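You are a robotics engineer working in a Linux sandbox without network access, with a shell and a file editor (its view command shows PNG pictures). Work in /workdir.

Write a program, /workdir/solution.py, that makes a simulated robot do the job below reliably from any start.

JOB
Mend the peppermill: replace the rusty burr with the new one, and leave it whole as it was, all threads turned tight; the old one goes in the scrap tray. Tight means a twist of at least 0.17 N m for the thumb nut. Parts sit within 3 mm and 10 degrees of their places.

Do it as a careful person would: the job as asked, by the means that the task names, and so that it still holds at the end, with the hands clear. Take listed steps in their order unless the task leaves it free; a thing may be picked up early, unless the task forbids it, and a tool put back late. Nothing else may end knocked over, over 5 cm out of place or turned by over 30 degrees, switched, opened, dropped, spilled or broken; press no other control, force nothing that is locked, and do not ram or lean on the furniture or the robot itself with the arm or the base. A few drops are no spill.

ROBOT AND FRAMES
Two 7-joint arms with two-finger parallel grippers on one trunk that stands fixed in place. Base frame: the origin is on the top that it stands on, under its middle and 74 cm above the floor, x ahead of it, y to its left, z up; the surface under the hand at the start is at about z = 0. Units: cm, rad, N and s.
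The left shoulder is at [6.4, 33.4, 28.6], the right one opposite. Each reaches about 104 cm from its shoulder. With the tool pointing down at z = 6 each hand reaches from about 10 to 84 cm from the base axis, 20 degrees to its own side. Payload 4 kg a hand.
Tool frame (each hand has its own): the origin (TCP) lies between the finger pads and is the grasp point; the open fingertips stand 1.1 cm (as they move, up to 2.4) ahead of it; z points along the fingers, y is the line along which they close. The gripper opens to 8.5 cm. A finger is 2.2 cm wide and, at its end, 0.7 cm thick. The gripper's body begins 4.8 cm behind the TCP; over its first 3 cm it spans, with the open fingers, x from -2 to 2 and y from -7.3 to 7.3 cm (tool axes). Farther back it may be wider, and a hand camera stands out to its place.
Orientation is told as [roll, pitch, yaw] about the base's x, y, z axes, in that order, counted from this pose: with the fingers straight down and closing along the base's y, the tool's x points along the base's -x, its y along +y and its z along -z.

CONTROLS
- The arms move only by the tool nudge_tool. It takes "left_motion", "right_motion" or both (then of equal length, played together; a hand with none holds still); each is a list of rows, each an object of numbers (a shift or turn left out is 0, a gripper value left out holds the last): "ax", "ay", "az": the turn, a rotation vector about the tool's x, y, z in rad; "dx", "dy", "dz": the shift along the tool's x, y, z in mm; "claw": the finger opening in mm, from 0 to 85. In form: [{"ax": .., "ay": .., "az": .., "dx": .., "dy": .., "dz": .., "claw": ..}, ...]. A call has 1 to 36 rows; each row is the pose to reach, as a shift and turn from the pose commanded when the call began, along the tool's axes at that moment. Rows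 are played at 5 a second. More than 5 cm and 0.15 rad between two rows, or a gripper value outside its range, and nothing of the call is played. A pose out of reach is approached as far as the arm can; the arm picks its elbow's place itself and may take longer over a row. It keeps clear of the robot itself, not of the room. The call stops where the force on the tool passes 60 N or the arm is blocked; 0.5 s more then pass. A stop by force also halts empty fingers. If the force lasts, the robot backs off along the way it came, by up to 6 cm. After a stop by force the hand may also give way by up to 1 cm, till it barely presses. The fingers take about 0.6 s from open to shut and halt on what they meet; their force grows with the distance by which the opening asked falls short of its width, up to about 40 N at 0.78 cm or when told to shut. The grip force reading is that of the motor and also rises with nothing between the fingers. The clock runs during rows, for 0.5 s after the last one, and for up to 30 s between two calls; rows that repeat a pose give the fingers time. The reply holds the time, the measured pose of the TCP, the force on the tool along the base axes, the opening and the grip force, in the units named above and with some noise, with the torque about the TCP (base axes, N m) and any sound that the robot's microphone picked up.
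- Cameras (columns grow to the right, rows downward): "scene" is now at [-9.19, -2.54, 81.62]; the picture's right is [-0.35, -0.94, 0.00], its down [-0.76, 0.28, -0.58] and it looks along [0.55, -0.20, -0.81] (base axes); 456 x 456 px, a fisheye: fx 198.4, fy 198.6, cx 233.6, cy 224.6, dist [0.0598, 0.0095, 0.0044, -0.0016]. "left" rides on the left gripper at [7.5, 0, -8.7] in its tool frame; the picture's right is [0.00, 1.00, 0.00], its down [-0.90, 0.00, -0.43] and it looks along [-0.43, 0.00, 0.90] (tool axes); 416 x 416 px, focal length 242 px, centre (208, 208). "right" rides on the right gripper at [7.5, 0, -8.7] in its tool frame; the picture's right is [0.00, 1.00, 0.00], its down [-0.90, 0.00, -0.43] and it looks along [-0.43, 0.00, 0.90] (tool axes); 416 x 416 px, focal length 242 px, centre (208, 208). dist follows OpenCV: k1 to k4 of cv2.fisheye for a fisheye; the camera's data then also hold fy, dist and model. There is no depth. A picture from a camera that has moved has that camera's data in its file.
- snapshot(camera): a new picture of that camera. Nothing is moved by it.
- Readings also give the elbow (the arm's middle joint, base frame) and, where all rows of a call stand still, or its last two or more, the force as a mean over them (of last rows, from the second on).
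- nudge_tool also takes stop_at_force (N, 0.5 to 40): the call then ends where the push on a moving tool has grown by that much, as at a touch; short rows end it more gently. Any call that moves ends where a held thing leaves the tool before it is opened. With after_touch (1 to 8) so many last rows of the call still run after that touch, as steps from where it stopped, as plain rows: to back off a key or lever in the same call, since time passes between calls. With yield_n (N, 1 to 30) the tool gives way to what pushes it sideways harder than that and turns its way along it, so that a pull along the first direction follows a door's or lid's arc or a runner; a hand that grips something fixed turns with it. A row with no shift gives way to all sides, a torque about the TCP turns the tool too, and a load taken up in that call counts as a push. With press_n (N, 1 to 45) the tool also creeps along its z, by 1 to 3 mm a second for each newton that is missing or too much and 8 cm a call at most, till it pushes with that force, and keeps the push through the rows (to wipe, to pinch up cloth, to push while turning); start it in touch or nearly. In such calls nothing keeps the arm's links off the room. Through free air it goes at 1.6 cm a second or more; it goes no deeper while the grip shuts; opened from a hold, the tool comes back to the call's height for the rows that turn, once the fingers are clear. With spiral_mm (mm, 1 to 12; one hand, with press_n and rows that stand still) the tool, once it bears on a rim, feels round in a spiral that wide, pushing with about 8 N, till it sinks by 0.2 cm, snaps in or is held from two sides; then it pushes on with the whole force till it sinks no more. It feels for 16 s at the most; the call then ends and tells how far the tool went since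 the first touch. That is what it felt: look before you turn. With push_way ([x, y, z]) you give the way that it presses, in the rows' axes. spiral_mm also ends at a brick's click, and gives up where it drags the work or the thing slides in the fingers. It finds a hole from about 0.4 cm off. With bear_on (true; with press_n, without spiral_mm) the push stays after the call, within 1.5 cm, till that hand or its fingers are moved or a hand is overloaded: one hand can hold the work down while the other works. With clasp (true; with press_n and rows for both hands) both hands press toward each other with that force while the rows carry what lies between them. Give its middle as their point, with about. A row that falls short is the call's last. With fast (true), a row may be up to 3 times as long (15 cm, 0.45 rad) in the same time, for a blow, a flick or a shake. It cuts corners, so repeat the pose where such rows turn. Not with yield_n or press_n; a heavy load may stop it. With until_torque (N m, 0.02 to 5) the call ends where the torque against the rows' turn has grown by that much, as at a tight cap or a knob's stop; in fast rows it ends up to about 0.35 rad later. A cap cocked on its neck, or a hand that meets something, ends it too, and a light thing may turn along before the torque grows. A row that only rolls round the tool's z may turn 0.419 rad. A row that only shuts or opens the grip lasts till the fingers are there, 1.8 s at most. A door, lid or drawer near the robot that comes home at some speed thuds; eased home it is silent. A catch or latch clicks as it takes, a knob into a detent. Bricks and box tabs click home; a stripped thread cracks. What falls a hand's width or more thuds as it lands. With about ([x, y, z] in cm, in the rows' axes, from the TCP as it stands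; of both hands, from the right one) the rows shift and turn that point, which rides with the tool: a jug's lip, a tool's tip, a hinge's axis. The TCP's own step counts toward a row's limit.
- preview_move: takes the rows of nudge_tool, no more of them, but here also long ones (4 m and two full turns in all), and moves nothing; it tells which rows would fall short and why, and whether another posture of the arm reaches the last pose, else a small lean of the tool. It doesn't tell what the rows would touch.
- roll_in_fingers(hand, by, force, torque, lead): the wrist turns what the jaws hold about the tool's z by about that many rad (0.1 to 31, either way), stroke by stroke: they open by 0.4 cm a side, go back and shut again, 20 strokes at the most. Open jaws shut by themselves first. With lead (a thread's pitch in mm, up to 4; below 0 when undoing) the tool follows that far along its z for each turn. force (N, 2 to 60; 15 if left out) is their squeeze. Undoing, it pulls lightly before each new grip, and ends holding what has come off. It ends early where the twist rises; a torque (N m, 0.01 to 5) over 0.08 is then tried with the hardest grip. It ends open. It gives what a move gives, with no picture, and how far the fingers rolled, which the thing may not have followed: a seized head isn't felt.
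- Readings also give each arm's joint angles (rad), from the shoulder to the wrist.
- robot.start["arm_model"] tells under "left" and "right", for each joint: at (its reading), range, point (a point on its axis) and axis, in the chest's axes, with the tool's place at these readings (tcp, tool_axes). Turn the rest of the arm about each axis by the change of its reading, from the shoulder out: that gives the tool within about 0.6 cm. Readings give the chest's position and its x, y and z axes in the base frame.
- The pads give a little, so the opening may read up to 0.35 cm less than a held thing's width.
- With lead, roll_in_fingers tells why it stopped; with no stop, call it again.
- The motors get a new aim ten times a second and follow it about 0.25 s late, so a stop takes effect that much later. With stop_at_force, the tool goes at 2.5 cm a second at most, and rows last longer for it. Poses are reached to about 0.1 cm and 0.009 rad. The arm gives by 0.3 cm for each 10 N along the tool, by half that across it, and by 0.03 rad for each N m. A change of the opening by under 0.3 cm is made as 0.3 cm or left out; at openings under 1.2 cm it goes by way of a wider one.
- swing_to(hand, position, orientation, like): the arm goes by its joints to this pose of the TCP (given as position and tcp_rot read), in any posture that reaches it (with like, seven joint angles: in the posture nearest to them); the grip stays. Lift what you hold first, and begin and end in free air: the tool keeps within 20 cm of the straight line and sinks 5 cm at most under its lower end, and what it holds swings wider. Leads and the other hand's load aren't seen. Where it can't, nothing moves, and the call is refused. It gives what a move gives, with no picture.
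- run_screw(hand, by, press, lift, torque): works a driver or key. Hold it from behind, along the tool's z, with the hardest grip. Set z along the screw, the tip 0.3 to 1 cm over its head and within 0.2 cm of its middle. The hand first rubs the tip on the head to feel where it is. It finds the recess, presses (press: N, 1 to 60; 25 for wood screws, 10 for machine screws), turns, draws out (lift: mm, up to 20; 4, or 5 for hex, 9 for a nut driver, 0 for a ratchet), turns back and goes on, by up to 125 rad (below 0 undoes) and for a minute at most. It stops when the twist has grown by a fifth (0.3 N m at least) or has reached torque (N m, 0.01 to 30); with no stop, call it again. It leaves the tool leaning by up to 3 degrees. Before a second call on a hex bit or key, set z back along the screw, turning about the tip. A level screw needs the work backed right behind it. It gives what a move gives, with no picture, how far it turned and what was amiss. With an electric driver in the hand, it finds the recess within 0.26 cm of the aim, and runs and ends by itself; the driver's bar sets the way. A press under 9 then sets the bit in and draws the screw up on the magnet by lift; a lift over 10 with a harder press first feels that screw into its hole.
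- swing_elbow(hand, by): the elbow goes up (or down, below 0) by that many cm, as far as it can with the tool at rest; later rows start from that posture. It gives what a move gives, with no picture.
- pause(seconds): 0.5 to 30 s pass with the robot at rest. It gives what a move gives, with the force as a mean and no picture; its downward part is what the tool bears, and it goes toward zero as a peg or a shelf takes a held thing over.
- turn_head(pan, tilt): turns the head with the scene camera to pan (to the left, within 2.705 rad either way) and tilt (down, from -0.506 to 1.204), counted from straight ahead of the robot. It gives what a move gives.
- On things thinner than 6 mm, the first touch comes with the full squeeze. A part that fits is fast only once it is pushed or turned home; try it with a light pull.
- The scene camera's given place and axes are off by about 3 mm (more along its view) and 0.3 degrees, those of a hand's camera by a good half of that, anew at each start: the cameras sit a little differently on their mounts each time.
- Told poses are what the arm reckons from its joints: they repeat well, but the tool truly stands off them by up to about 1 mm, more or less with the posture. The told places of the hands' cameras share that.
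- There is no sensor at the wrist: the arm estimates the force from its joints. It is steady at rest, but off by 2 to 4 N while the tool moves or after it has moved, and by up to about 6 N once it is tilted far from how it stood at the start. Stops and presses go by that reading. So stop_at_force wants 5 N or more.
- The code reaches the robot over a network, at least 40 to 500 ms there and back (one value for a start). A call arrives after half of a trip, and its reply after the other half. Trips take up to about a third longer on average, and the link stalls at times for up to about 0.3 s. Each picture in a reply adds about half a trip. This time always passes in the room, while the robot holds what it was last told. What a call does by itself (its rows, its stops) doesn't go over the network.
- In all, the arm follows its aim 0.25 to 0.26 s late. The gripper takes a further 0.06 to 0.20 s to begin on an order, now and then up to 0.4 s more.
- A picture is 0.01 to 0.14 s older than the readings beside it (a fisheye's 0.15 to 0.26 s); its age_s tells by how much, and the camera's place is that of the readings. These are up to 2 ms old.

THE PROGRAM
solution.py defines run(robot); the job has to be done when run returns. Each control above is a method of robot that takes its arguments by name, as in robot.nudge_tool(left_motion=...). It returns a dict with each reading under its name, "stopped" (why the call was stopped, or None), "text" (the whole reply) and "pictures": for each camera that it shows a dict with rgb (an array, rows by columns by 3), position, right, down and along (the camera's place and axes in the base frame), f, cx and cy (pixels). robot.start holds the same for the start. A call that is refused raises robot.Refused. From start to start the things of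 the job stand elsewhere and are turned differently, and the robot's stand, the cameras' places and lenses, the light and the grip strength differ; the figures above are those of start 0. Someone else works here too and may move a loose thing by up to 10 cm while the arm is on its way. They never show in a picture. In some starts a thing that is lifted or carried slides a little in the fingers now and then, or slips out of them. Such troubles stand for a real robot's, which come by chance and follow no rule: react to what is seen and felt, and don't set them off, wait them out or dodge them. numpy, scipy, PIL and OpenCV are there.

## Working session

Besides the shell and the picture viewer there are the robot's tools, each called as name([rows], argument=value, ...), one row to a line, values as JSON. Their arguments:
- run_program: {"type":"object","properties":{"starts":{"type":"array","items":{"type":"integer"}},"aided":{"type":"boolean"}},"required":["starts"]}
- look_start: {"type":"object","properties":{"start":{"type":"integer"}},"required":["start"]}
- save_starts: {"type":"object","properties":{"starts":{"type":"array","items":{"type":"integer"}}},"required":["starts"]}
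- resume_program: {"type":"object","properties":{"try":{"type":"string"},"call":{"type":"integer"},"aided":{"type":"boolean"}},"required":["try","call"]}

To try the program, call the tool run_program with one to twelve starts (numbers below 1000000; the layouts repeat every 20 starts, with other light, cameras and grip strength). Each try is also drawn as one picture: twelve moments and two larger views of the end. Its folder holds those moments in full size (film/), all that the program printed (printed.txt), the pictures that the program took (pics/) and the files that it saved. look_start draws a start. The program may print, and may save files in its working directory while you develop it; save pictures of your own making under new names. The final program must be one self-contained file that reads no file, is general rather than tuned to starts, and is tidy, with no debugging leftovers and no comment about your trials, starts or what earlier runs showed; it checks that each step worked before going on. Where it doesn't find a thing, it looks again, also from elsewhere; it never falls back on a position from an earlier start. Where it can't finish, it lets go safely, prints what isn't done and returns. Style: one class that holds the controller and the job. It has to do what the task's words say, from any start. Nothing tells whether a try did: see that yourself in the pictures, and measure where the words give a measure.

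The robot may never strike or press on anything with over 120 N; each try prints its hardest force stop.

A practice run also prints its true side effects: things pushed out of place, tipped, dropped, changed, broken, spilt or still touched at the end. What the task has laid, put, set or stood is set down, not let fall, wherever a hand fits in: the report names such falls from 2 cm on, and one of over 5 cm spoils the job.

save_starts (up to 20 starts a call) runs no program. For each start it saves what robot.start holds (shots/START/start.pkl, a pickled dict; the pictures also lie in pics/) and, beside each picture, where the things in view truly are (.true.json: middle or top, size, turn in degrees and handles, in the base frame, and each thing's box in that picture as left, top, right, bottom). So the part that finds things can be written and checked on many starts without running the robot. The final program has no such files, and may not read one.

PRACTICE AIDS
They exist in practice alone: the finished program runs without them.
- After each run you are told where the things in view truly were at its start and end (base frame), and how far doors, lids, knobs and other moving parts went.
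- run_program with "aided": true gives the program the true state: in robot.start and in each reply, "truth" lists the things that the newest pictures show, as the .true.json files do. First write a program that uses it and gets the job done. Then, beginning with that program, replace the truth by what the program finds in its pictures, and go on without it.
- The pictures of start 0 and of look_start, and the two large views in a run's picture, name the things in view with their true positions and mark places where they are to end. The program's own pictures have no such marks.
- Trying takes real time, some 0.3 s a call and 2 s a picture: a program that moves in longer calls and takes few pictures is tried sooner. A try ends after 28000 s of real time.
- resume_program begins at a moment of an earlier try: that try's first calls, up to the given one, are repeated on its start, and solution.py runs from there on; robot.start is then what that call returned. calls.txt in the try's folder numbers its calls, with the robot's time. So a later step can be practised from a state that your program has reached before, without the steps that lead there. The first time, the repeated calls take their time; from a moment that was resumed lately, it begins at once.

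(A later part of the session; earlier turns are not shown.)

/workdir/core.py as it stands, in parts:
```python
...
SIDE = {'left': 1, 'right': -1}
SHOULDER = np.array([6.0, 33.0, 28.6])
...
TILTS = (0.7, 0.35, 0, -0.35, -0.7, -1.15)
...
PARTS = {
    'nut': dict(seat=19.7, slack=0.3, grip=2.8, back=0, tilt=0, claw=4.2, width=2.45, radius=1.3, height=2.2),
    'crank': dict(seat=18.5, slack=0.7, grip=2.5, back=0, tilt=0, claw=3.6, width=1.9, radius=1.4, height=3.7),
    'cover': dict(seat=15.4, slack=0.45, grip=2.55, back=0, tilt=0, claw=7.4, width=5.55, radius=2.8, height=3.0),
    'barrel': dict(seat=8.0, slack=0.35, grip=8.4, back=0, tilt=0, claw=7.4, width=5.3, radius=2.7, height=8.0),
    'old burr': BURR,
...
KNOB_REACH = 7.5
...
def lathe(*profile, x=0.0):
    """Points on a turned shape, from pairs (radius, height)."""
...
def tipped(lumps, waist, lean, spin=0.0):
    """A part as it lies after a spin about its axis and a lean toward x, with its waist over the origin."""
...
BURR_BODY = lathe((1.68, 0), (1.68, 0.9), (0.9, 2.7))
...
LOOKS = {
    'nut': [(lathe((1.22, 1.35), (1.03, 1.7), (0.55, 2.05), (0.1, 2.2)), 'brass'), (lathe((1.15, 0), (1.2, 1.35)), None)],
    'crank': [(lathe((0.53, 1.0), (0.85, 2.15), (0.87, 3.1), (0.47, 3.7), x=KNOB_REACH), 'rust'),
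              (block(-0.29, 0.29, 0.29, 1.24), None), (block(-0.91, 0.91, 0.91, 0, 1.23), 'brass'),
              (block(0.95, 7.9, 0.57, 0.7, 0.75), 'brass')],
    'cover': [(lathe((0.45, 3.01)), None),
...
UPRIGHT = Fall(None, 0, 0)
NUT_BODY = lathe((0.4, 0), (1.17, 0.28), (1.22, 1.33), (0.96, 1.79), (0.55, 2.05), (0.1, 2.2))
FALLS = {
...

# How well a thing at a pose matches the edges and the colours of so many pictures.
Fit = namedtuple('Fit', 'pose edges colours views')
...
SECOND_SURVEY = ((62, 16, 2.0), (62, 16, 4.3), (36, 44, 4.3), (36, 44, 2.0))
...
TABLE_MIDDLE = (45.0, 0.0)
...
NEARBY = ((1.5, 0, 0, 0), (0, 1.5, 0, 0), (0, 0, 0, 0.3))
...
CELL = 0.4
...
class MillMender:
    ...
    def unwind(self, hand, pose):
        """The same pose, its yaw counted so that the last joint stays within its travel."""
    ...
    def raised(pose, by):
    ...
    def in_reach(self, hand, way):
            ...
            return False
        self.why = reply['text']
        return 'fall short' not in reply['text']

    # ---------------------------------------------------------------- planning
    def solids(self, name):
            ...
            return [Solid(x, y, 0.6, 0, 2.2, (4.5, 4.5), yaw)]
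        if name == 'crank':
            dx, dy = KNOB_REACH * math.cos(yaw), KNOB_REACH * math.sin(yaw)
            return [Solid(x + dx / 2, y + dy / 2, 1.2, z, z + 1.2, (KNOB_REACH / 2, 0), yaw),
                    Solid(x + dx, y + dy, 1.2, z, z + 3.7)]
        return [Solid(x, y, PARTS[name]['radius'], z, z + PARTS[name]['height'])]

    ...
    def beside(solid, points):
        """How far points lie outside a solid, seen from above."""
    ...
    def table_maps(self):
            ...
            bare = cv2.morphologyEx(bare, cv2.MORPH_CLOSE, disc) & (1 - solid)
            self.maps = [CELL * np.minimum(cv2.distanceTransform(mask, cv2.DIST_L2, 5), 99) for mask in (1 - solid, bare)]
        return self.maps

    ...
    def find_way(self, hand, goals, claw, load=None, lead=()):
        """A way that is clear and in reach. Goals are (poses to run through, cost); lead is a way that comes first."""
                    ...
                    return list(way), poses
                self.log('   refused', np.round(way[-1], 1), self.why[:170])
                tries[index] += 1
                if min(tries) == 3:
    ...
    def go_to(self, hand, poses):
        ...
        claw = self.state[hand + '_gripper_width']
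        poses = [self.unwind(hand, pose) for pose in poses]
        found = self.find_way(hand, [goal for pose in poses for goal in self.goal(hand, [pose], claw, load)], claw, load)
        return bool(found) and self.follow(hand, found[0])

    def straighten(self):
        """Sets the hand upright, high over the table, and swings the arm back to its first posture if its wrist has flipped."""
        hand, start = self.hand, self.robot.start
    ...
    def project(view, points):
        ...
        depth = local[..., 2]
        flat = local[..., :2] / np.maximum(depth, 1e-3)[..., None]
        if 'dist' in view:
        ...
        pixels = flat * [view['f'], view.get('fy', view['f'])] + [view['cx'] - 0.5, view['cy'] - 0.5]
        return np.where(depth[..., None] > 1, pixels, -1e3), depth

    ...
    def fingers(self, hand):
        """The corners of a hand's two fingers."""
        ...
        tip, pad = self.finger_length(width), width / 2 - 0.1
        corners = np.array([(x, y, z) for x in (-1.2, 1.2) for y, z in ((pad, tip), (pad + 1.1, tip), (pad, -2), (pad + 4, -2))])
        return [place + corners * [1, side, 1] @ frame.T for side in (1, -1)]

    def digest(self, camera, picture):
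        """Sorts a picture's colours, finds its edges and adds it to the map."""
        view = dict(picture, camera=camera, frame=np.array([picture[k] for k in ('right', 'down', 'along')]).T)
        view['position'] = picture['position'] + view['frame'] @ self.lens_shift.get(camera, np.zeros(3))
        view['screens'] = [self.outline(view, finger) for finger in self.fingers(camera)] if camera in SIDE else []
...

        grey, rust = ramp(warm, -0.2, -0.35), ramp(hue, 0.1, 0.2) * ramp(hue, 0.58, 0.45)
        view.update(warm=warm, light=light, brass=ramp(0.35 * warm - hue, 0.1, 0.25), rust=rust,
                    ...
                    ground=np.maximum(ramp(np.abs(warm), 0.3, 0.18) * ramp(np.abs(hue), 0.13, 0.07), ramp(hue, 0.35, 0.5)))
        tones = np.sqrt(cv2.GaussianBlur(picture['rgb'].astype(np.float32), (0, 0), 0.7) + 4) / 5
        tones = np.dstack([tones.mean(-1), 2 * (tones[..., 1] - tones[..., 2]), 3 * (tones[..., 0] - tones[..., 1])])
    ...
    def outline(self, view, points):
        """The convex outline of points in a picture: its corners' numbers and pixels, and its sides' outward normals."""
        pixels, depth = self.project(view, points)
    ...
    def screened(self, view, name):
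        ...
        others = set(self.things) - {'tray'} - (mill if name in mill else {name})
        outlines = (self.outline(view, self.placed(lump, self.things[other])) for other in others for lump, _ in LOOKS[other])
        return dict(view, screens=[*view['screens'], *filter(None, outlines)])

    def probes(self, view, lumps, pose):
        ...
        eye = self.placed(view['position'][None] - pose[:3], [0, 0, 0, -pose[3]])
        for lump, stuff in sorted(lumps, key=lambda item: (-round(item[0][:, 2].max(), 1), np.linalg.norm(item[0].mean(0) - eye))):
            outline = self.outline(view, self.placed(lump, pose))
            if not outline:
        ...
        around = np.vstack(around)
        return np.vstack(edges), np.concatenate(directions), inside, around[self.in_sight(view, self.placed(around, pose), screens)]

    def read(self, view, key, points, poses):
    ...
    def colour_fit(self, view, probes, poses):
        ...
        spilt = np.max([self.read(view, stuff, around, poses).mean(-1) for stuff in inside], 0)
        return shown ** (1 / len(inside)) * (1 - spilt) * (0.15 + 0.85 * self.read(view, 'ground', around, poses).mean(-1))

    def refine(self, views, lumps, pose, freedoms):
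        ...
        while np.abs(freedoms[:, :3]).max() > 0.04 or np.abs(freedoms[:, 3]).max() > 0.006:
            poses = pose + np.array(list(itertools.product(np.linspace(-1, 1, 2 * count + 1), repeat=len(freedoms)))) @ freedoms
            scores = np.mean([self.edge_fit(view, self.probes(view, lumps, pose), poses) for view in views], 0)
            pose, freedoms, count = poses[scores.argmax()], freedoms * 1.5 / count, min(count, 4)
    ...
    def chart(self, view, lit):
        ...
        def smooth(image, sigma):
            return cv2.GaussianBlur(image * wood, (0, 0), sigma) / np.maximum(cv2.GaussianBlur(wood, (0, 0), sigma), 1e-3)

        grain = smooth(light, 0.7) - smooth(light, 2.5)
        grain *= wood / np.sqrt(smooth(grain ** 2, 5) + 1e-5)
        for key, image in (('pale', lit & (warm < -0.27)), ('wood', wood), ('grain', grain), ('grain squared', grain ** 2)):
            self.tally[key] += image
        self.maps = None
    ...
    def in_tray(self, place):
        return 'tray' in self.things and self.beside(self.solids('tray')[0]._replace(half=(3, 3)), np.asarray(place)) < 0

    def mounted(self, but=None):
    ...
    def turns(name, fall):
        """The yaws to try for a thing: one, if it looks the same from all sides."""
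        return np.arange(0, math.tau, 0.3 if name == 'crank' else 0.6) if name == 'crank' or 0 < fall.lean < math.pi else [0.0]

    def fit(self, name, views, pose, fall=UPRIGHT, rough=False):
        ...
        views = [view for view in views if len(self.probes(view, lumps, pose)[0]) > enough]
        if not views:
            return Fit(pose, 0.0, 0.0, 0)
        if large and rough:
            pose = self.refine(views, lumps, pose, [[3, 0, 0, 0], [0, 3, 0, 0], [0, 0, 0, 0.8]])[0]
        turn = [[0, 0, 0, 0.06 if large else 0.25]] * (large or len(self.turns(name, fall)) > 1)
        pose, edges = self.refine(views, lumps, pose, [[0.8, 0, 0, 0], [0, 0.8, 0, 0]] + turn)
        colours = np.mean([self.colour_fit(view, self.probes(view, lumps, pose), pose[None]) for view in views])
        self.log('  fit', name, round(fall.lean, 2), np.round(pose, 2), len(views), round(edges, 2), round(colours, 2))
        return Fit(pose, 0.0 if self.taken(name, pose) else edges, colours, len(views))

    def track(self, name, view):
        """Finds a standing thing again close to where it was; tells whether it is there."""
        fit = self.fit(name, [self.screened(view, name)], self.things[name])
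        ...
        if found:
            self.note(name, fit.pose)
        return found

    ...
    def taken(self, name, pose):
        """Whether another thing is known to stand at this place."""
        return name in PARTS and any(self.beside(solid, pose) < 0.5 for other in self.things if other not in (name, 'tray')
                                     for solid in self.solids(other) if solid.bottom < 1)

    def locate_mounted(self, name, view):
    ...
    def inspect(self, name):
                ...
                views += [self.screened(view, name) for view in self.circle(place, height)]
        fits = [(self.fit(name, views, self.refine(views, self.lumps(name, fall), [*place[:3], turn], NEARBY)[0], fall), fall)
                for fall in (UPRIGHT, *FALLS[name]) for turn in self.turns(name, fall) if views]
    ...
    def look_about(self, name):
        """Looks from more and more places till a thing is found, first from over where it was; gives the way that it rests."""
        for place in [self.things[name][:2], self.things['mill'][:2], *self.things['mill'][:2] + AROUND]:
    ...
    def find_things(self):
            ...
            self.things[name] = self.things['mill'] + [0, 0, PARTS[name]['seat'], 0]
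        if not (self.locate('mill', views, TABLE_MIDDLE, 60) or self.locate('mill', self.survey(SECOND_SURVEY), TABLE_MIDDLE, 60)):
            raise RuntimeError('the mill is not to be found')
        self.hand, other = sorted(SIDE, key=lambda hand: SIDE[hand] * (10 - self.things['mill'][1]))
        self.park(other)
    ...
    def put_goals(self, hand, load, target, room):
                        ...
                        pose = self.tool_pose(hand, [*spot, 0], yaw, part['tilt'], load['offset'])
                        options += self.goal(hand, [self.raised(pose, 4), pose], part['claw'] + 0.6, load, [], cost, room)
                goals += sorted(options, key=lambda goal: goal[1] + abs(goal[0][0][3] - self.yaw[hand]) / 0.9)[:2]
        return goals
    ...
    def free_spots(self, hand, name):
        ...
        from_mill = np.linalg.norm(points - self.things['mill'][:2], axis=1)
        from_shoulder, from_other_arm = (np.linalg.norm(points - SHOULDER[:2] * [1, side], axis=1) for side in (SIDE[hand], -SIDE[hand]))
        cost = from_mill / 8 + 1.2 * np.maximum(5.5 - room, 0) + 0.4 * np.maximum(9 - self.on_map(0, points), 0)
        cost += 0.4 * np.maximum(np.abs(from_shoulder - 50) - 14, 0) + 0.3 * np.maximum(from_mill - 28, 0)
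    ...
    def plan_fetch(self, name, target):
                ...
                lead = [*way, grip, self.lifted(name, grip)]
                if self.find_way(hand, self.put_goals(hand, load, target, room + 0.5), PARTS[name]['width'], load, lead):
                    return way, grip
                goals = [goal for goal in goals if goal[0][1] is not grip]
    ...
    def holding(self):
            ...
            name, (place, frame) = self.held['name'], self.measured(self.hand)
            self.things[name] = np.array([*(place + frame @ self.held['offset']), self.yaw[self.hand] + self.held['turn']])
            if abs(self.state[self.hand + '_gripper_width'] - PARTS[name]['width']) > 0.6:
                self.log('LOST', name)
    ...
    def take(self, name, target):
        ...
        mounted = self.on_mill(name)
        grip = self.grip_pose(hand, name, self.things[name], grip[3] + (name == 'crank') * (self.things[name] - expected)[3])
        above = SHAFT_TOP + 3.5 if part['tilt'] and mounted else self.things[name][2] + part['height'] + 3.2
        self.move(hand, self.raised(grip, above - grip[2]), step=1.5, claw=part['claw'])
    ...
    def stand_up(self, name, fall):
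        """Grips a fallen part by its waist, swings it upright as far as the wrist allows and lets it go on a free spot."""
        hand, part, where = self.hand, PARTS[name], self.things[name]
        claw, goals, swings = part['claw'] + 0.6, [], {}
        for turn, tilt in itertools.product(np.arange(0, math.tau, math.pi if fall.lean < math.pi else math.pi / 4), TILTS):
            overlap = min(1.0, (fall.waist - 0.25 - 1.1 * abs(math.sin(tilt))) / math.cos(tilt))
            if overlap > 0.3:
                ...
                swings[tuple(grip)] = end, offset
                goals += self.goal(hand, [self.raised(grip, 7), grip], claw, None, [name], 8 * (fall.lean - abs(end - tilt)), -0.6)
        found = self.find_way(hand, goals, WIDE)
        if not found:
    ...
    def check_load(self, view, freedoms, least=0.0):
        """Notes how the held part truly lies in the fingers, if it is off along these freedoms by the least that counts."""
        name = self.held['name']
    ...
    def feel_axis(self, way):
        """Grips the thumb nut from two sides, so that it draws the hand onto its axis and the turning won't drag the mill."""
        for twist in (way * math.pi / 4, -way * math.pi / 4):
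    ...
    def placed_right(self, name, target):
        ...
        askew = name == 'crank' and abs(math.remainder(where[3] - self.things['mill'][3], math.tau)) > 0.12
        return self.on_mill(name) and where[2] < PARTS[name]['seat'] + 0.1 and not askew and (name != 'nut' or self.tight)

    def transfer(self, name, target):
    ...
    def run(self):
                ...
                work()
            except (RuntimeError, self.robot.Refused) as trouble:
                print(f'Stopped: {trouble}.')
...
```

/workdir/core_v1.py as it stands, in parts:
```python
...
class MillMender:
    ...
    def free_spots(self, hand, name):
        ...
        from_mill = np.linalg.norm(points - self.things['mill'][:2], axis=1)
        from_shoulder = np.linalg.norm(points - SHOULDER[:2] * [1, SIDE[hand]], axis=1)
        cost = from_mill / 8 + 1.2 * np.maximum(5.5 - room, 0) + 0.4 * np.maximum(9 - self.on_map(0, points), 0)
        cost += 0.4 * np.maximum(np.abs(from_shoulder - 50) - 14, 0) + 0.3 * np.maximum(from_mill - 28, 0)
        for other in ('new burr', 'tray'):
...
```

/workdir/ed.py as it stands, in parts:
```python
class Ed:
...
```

```bash
cd /workdir; cat > e8.py <<'E'
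from ed import Ed
e=Ed('core.py')
e.rep("""    'nut': [(lathe((1.22, 1.35), (1.03, 1.7), (0.55, 2.05), (0.1, 2.2)), 'brass'), (lathe((1.15, 0), (1.2, 1.35)), None)],
""","""    'nut': [(lathe((1.22, 1.35), (1.03, 1.7), (0.55, 2.05), (0.1, 2.2)), 'brass'),
            (lathe((1.15, 0), (1.2, 1.35)), None)],
""")
e.cut('''NUT_BODY = lathe(''','''# How well a thing at a pose matches''','''NUT_SHAPE = [(lathe((0.35, 0)), None),
             (lathe((0.4, 0), (1.17, 0.28), (1.22, 1.33), (0.96, 1.79), (0.55, 2.05), (0.1, 2.2)), 'brass')]
BURR_UNDERSIDE = [(lathe((0.46, 0)), None), (lathe((1.68, 0)), None)]
FALLS = {
    'nut': [tipped(NUT_SHAPE, (0, 0, 0.8), lean) for lean in (math.pi / 2, 2.17, math.pi)],
    'crank': [tipped(LOOKS['crank'], (KNOB_REACH, 0, 2.5), math.pi / 2, spin) for spin in (math.pi / 2, -math.pi / 2)],
    'cover': [tipped([(lathe((2.1, 0)), None), LOOKS['cover'][1]], (0, 0, 1.0), math.pi)],
    'barrel': [tipped(LOOKS['barrel'][1:], (0, 0, 4.0), math.pi / 2)],
    'old burr': [tipped([*BURR_UNDERSIDE, (BURR_BODY, 'rust')], (0, 0, 0.45), lean) for lean in (1.95, math.pi)],
    'new burr': [tipped([*BURR_UNDERSIDE, (BURR_BODY, stuff)], (0, 0, 0.45), lean)
                 for lean, stuff in ((1.95, 'dull'), (math.pi, 'steel'))],
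}

''')
e.rep("""            self.maps = [CELL * np.minimum(cv2.distanceTransform(mask, cv2.DIST_L2, 5), 99) for mask in (1 - solid, bare)]
""","""            self.maps = [CELL * cv2.distanceTransform(mask, cv2.DIST_L2, 5).clip(0, 99) for mask in (1 - solid, bare)]
""")
e.rep("""        poses = [self.unwind(hand, pose) for pose in poses]
        found = self.find_way(hand, [goal for pose in poses for goal in self.goal(hand, [pose], claw, load)], claw, load)
""","""        goals = [goal for pose in poses for goal in self.goal(hand, [self.unwind(hand, pose)], claw, load)]
        found = self.find_way(hand, goals, claw, load)
""")
e.rep("Sets the hand upright, high over the table, and swings the arm back to its first posture if its wrist has flipped.","Sets the hand upright and high; if its wrist has flipped, swings the arm back to its first posture.")
e.rep("""        corners = np.array([(x, y, z) for x in (-1.2, 1.2) for y, z in ((pad, tip), (pad + 1.1, tip), (pad, -2), (pad + 4, -2))])
""","""        profile = ((pad, tip), (pad + 1.1, tip), (pad, -2), (pad + 4, -2))
        corners = np.array([(x, y, z) for x in (-1.2, 1.2) for y, z in profile])
""")
e.cut("""        grey, rust = ramp(warm""","""        tones = np.sqrt(""","""        grey, rust, red = ramp(warm, -0.2, -0.35), ramp(hue, 0.1, 0.2) * ramp(hue, 0.58, 0.45), ramp(hue, 0.35, 0.5)
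        view.update(warm=warm, light=light, rust=rust, red=red,
                    brass=ramp(0.35 * warm - hue, 0.1, 0.25),
                    steel=grey * ramp(light, -0.4, -0.1),
                    dull=ramp(light - cv2.GaussianBlur(light, (0, 0), 12), -0.03, -0.15) * ramp(warm, 0.25, 0.1),
                    plinth=np.maximum(grey, rust) * ramp(light, 0.6, 0.3),
                    ground=np.maximum(ramp(np.abs(warm), 0.3, 0.18) * ramp(np.abs(hue), 0.13, 0.07), red))
""")
e.rep("The convex outline of points in a picture: its corners' numbers and pixels, and its sides' outward normals.","The convex outline of points in a picture: its corners' numbers and pixels, and its outward normals.")
e.rep("""        outlines = (self.outline(view, self.placed(lump, self.things[other])) for other in others for lump, _ in LOOKS[other])
""","""        outlines = (self.outline(view, self.placed(lump, self.things[other]))
                    for other in others for lump, _ in LOOKS[other])
""")
e.rep("""        for lump, stuff in sorted(lumps, key=lambda item: (-round(item[0][:, 2].max(), 1), np.linalg.norm(item[0].mean(0) - eye))):
""","""        lumps = sorted(lumps, key=lambda item: (-round(item[0][:, 2].max(), 1), np.linalg.norm(item[0].mean(0) - eye)))
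        for lump, stuff in lumps:
""")
e.rep("""        return np.vstack(edges), np.concatenate(directions), inside, around[self.in_sight(view, self.placed(around, pose), screens)]
""","""        around = around[self.in_sight(view, self.placed(around, pose), screens)]
        return np.vstack(edges), np.concatenate(directions), inside, around
""")
e.rep("""        return shown ** (1 / len(inside)) * (1 - spilt) * (0.15 + 0.85 * self.read(view, 'ground', around, poses).mean(-1))
""","""        grounded = self.read(view, 'ground', around, poses).mean(-1)
        return shown ** (1 / len(inside)) * (1 - spilt) * (0.15 + 0.85 * grounded)
""")
e.rep("""            poses = pose + np.array(list(itertools.product(np.linspace(-1, 1, 2 * count + 1), repeat=len(freedoms)))) @ freedoms
""","""            grid = itertools.product(np.linspace(-1, 1, 2 * count + 1), repeat=len(freedoms))
            poses = pose + np.array(list(grid)) @ freedoms
""")
e.rep("""            return cv2.GaussianBlur(image * wood, (0, 0), sigma) / np.maximum(cv2.GaussianBlur(wood, (0, 0), sigma), 1e-3)
""","""            weight = np.maximum(cv2.GaussianBlur(wood, (0, 0), sigma), 1e-3)
            return cv2.GaussianBlur(image * wood, (0, 0), sigma) / weight
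""")
e.rep("""        for key, image in (('pale', lit & (warm < -0.27)), ('wood', wood), ('grain', grain), ('grain squared', grain ** 2)):
""","""        pale = lit & (warm < -0.27)
        for key, image in (('pale', pale), ('wood', wood), ('grain', grain), ('grain squared', grain ** 2)):
""")
e.rep("""        return 'tray' in self.things and self.beside(self.solids('tray')[0]._replace(half=(3, 3)), np.asarray(place)) < 0
""","""        return 'tray' in self.things and self.beside(self.solids('tray')[0]._replace(half=(3, 3)), place) < 0
""")
e.rep("""        return np.arange(0, math.tau, 0.3 if name == 'crank' else 0.6) if name == 'crank' or 0 < fall.lean < math.pi else [0.0]
""","""        if name == 'crank':
            return np.arange(0, math.tau, 0.3)
        return np.arange(0, math.tau, 0.6) if 0 < fall.lean < math.pi else [0.0]
""")
e.rep("""        return name in PARTS and any(self.beside(solid, pose) < 0.5 for other in self.things if other not in (name, 'tray')
                                     for solid in self.solids(other) if solid.bottom < 1)
""","""        solids = (solid for other in self.things if other not in (name, 'tray') for solid in self.solids(other))
        return name in PARTS and any(solid.bottom < 1 and self.beside(solid, pose) < 0.5 for solid in solids)
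""")
e.cut("""        fits = [(self.fit(name, views, self.refine""","""        self.note(name, fit.pose)
        return fall""","""        if not views:
            return None
        fits = []
        for fall in (UPRIGHT, *FALLS[name]):
            for turn in self.turns(name, fall):
                pose = self.refine(views, self.lumps(name, fall), [*place[:3], turn], NEARBY)[0]
                fits.append((self.fit(name, views, pose, fall), fall))
        fit, fall = max(fits, key=lambda item: item[0].edges + 0.03 * (item[1] is UPRIGHT))
        self.log('INSPECT', name, len(views), np.round(fit.pose, 2), np.round([max(f.edges for f, g in fits if g is h) for h in (UPRIGHT, *FALLS[name])], 2))
        if fit.edges < 0.25:
            return None
""")
e.rep("Looks from more and more places till a thing is found, first from over where it was; gives the way that it rests.","Looks from more and more places till a thing is found; gives the way that it rests.")
e.rep("""        if not (self.locate('mill', views, TABLE_MIDDLE, 60) or self.locate('mill', self.survey(SECOND_SURVEY), TABLE_MIDDLE, 60)):
""","""        if not (self.locate('mill', views, TABLE_MIDDLE, 60)
                or self.locate('mill', self.survey(SECOND_SURVEY), TABLE_MIDDLE, 60)):
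""")
e.rep("""                        options += self.goal(hand, [self.raised(pose, 4), pose], part['claw'] + 0.6, load, [], cost, room)
""","""                        poses = [self.raised(pose, 4), pose]
                        options += self.goal(hand, poses, part['claw'] + 0.6, load, [], cost, room)
""")
e.rep("""        from_shoulder, from_other_arm = (np.linalg.norm(points - SHOULDER[:2] * [1, side], axis=1) for side in (SIDE[hand], -SIDE[hand]))
""","""        from_shoulder = np.linalg.norm(points - SHOULDER[:2] * [1, SIDE[hand]], axis=1)
        from_other_arm = np.linalg.norm(points - SHOULDER[:2] * [1, -SIDE[hand]], axis=1)
""")
e.rep("""                if self.find_way(hand, self.put_goals(hand, load, target, room + 0.5), PARTS[name]['width'], load, lead):
""","""                places = self.put_goals(hand, load, target, room + 0.5)
                if self.find_way(hand, places, PARTS[name]['width'], load, lead):
""")
e.rep("""            self.things[name] = np.array([*(place + frame @ self.held['offset']), self.yaw[self.hand] + self.held['turn']])
""","""            self.things[name] = np.append(place + frame @ self.held['offset'], self.yaw[self.hand] + self.held['turn'])
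""")
e.rep("""        grip = self.grip_pose(hand, name, self.things[name], grip[3] + (name == 'crank') * (self.things[name] - expected)[3])
""","""        turned = self.things[name][3] - expected[3] if name == 'crank' else 0
        grip = self.grip_pose(hand, name, self.things[name], grip[3] + turned)
""")
e.rep("Grips a fallen part by its waist, swings it upright as far as the wrist allows and lets it go on a free spot.","Grips a fallen part by its waist, swings it upright as far as the wrist allows and lets it go.")
e.rep("""        for turn, tilt in itertools.product(np.arange(0, math.tau, math.pi if fall.lean < math.pi else math.pi / 4), TILTS):
""","""        turns = np.arange(0, math.tau, math.pi if fall.lean < math.pi else math.pi / 4)
        for turn, tilt in itertools.product(turns, TILTS):
""")
e.rep("""                goals += self.goal(hand, [self.raised(grip, 7), grip], claw, None, [name], 8 * (fall.lean - abs(end - tilt)), -0.6)
""","""                lean_left = fall.lean - abs(end - tilt)
                goals += self.goal(hand, [self.raised(grip, 7), grip], claw, None, [name], 8 * lean_left, -0.6)
""")
e.rep("Notes how the held part truly lies in the fingers, if it is off along these freedoms by the least that counts.","Notes how the held part truly lies in the fingers, if it is off by the least that counts.")
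e.rep("Grips the thumb nut from two sides, so that it draws the hand onto its axis and the turning won't drag the mill.","Grips the thumb nut from two sides; that draws the hand onto its axis, so that turning drags nothing.")
e.rep("""        return self.on_mill(name) and where[2] < PARTS[name]['seat'] + 0.1 and not askew and (name != 'nut' or self.tight)
""","""        loose = name == 'nut' and not self.tight
        return self.on_mill(name) and where[2] < PARTS[name]['seat'] + 0.1 and not askew and not loose
""")
e.rep("""        self.why = reply['text']
        return 'fall short' not in reply['text']
""","""        self.log('   preview', reply['text'][:170] if 'fall short' in reply['text'] else '')
        return 'fall short' not in reply['text']
""")
e.rep("""                self.log('   refused', np.round(way[-1], 1), self.why[:170])
""","""                self.log('   refused', np.round(way[-1], 1))
""")
e.save()
E
python3 e8.py; awk 'length>120 && !/self.log\(/ {print NR": "length": "$0}' core.py
cat > final.py <<'E'
"""core.py without its logging -> solution.py"""
import ast,sys
src=open('core.py').read(); lines=src.split('\n'); drop=set()
for n in ast.walk(ast.parse(src)):
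    if isinstance(n,ast.Expr) and isinstance(n.value,ast.Call) and getattr(n.value.func,'attr','')=='log' and getattr(n.value.func.value,'id','')=='self':
        drop|=set(range(n.lineno-1,n.end_lineno))
    if isinstance(n,ast.FunctionDef) and n.name=='log':
        drop|=set(range(n.lineno-2,n.end_lineno))
out='\n'.join(l for i,l in enumerate(lines) if i not in drop).rstrip('\n')+'\n\n\ndef run(robot):\n    MillMender(robot).run()\n'
t=ast.parse(out); assert 'self.log' not in out
# names that are set and never read
import collections
loads=collections.Counter(n.id for n in ast.walk(t) if isinstance(n,ast.Name) and isinstance(n.ctx,ast.Load))
attrs=collections.Counter(n.attr for n in ast.walk(t) if isinstance(n,ast.Attribute) and isinstance(n.ctx,ast.Load))
for n in ast.walk(t):
    if isinstance(n,ast.FunctionDef):
        if not attrs[n.name] and not loads[n.name] and n.name not in('run','__init__'): print('unused def',n.name)
        L={x.id for x in ast.walk(n) if isinstance(x,ast.Name) and isinstance(x.ctx,ast.Load)}
        for x in ast.walk(n):
            if isinstance(x,ast.Name) and isinstance(x.ctx,ast.Store) and x.id not in L and x.id!='_': print('unused',n.name,x.id)
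            if isinstance(x,ast.arg) and x.arg not in L and x.arg!='self': print('unused arg',n.name,x.arg)
    if isinstance(n,ast.Attribute) and isinstance(n.ctx,ast.Store) and not attrs[n.attr]: print('unused attr',n.attr)
for n in t.body:
    if isinstance(n,ast.Assign):
        for x in ast.walk(n.targets[0]):
            if isinstance(x,ast.Name) and not loads[x.id]: print('unused const',x.id)
open('solution.py','w').write(out); print(len(out.split('\n')),'lines')
E
python3 final.py; grep -n "in_tray(" core.py; grep -n "'scene'\|dist\|camera in SIDE" core.py
```

```text
1355 lines
653:    def in_tray(self, place):
687:        pose = np.array([*pose[:2], TRAY_FLOOR if not large and self.in_tray(pose) else 0, pose[3]])
808:            if fall is UPRIGHT or name == 'old burr' and self.in_tray(self.things[name]):
1304:            return not self.on_mill(name) and self.in_tray(where) == (target == 'tray')
266:        """For each cell, the distance to the nearest unknown thing, and to the edge of the bare table top.
283:            self.maps = [CELL * cv2.distanceTransform(mask, cv2.DIST_L2, 5).clip(0, 99) for mask in (1 - solid, bare)]
436:        if 'dist' in view:
439:            flat = flat / radius * angle * (1 + sum(k * angle ** (2 * i + 2) for i, k in enumerate(view['dist'])))
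464:        view['screens'] = [self.outline(view, finger) for finger in self.fingers(camera)] if camera in SIDE else []
489:        if camera in SIDE and not self.held and view['position'][2] > 28 and all(
```

```bash
cd /workdir; cat > e9.py <<'E'
from ed import Ed
e=Ed('core.py')
e.cut("""        flat = local[..., :2] / np.maximum(depth""","""        return np.where(depth[..., None] > 1""","""        pixels = view['f'] * local[..., :2] / np.maximum(depth, 1e-3)[..., None] + [view['cx'] - 0.5, view['cy'] - 0.5]
""")
e.rep("""    def digest(self, camera, picture):
        \"\"\"Sorts a picture's colours, finds its edges and adds it to the map.\"\"\"
        view = dict(picture, camera=camera, frame""","""    def digest(self, hand, picture):
        \"\"\"Sorts the colours of a hand's picture, finds its edges and adds it to the map.\"\"\"
        view = dict(picture, frame""")
e.rep("self.lens_shift.get(camera, np.zeros(3))","self.lens_shift.get(hand, np.zeros(3))")
e.rep("for finger in self.fingers(camera)] if camera in SIDE else []","for finger in self.fingers(hand)]")
e.rep("""        if camera in SIDE and not self.held and view['position'][2] > 28 and all(
                np.linalg.norm(view['position'] - place) > 6 for place in self.charted):
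""","""        fresh = all(np.linalg.norm(view['position'] - place) > 6 for place in self.charted)
        if fresh and not self.held and view['position'][2] > 28:
""")
e.rep("except (RuntimeError, self.robot.Refused) as trouble:","except Exception as trouble:")
e.save()
E
python3 e9.py; grep -n "\['camera'\]" core.py; python3 final.py; cp solution.py final_v1.py; python3 -c "
import pickle;p=pickle.load(open('shots/0/start.pkl','rb'))['pictures']['left'];print({k:v for k,v in p.items() if k!='rgb'})"
```

```text
1350 lines
{'position': array([30.  ,  1.59, 55.54]), 'right': array([ 1.5e-03,  1.0e+00, -4.0e-04]), 'down': array([ 0.9028, -0.0012,  0.4301]), 'along': array([ 0.4301, -0.001 , -0.9028]), 'f': 242.3, 'cx': 208.0, 'cy': 208.0, 'age_s': 0.024}
```

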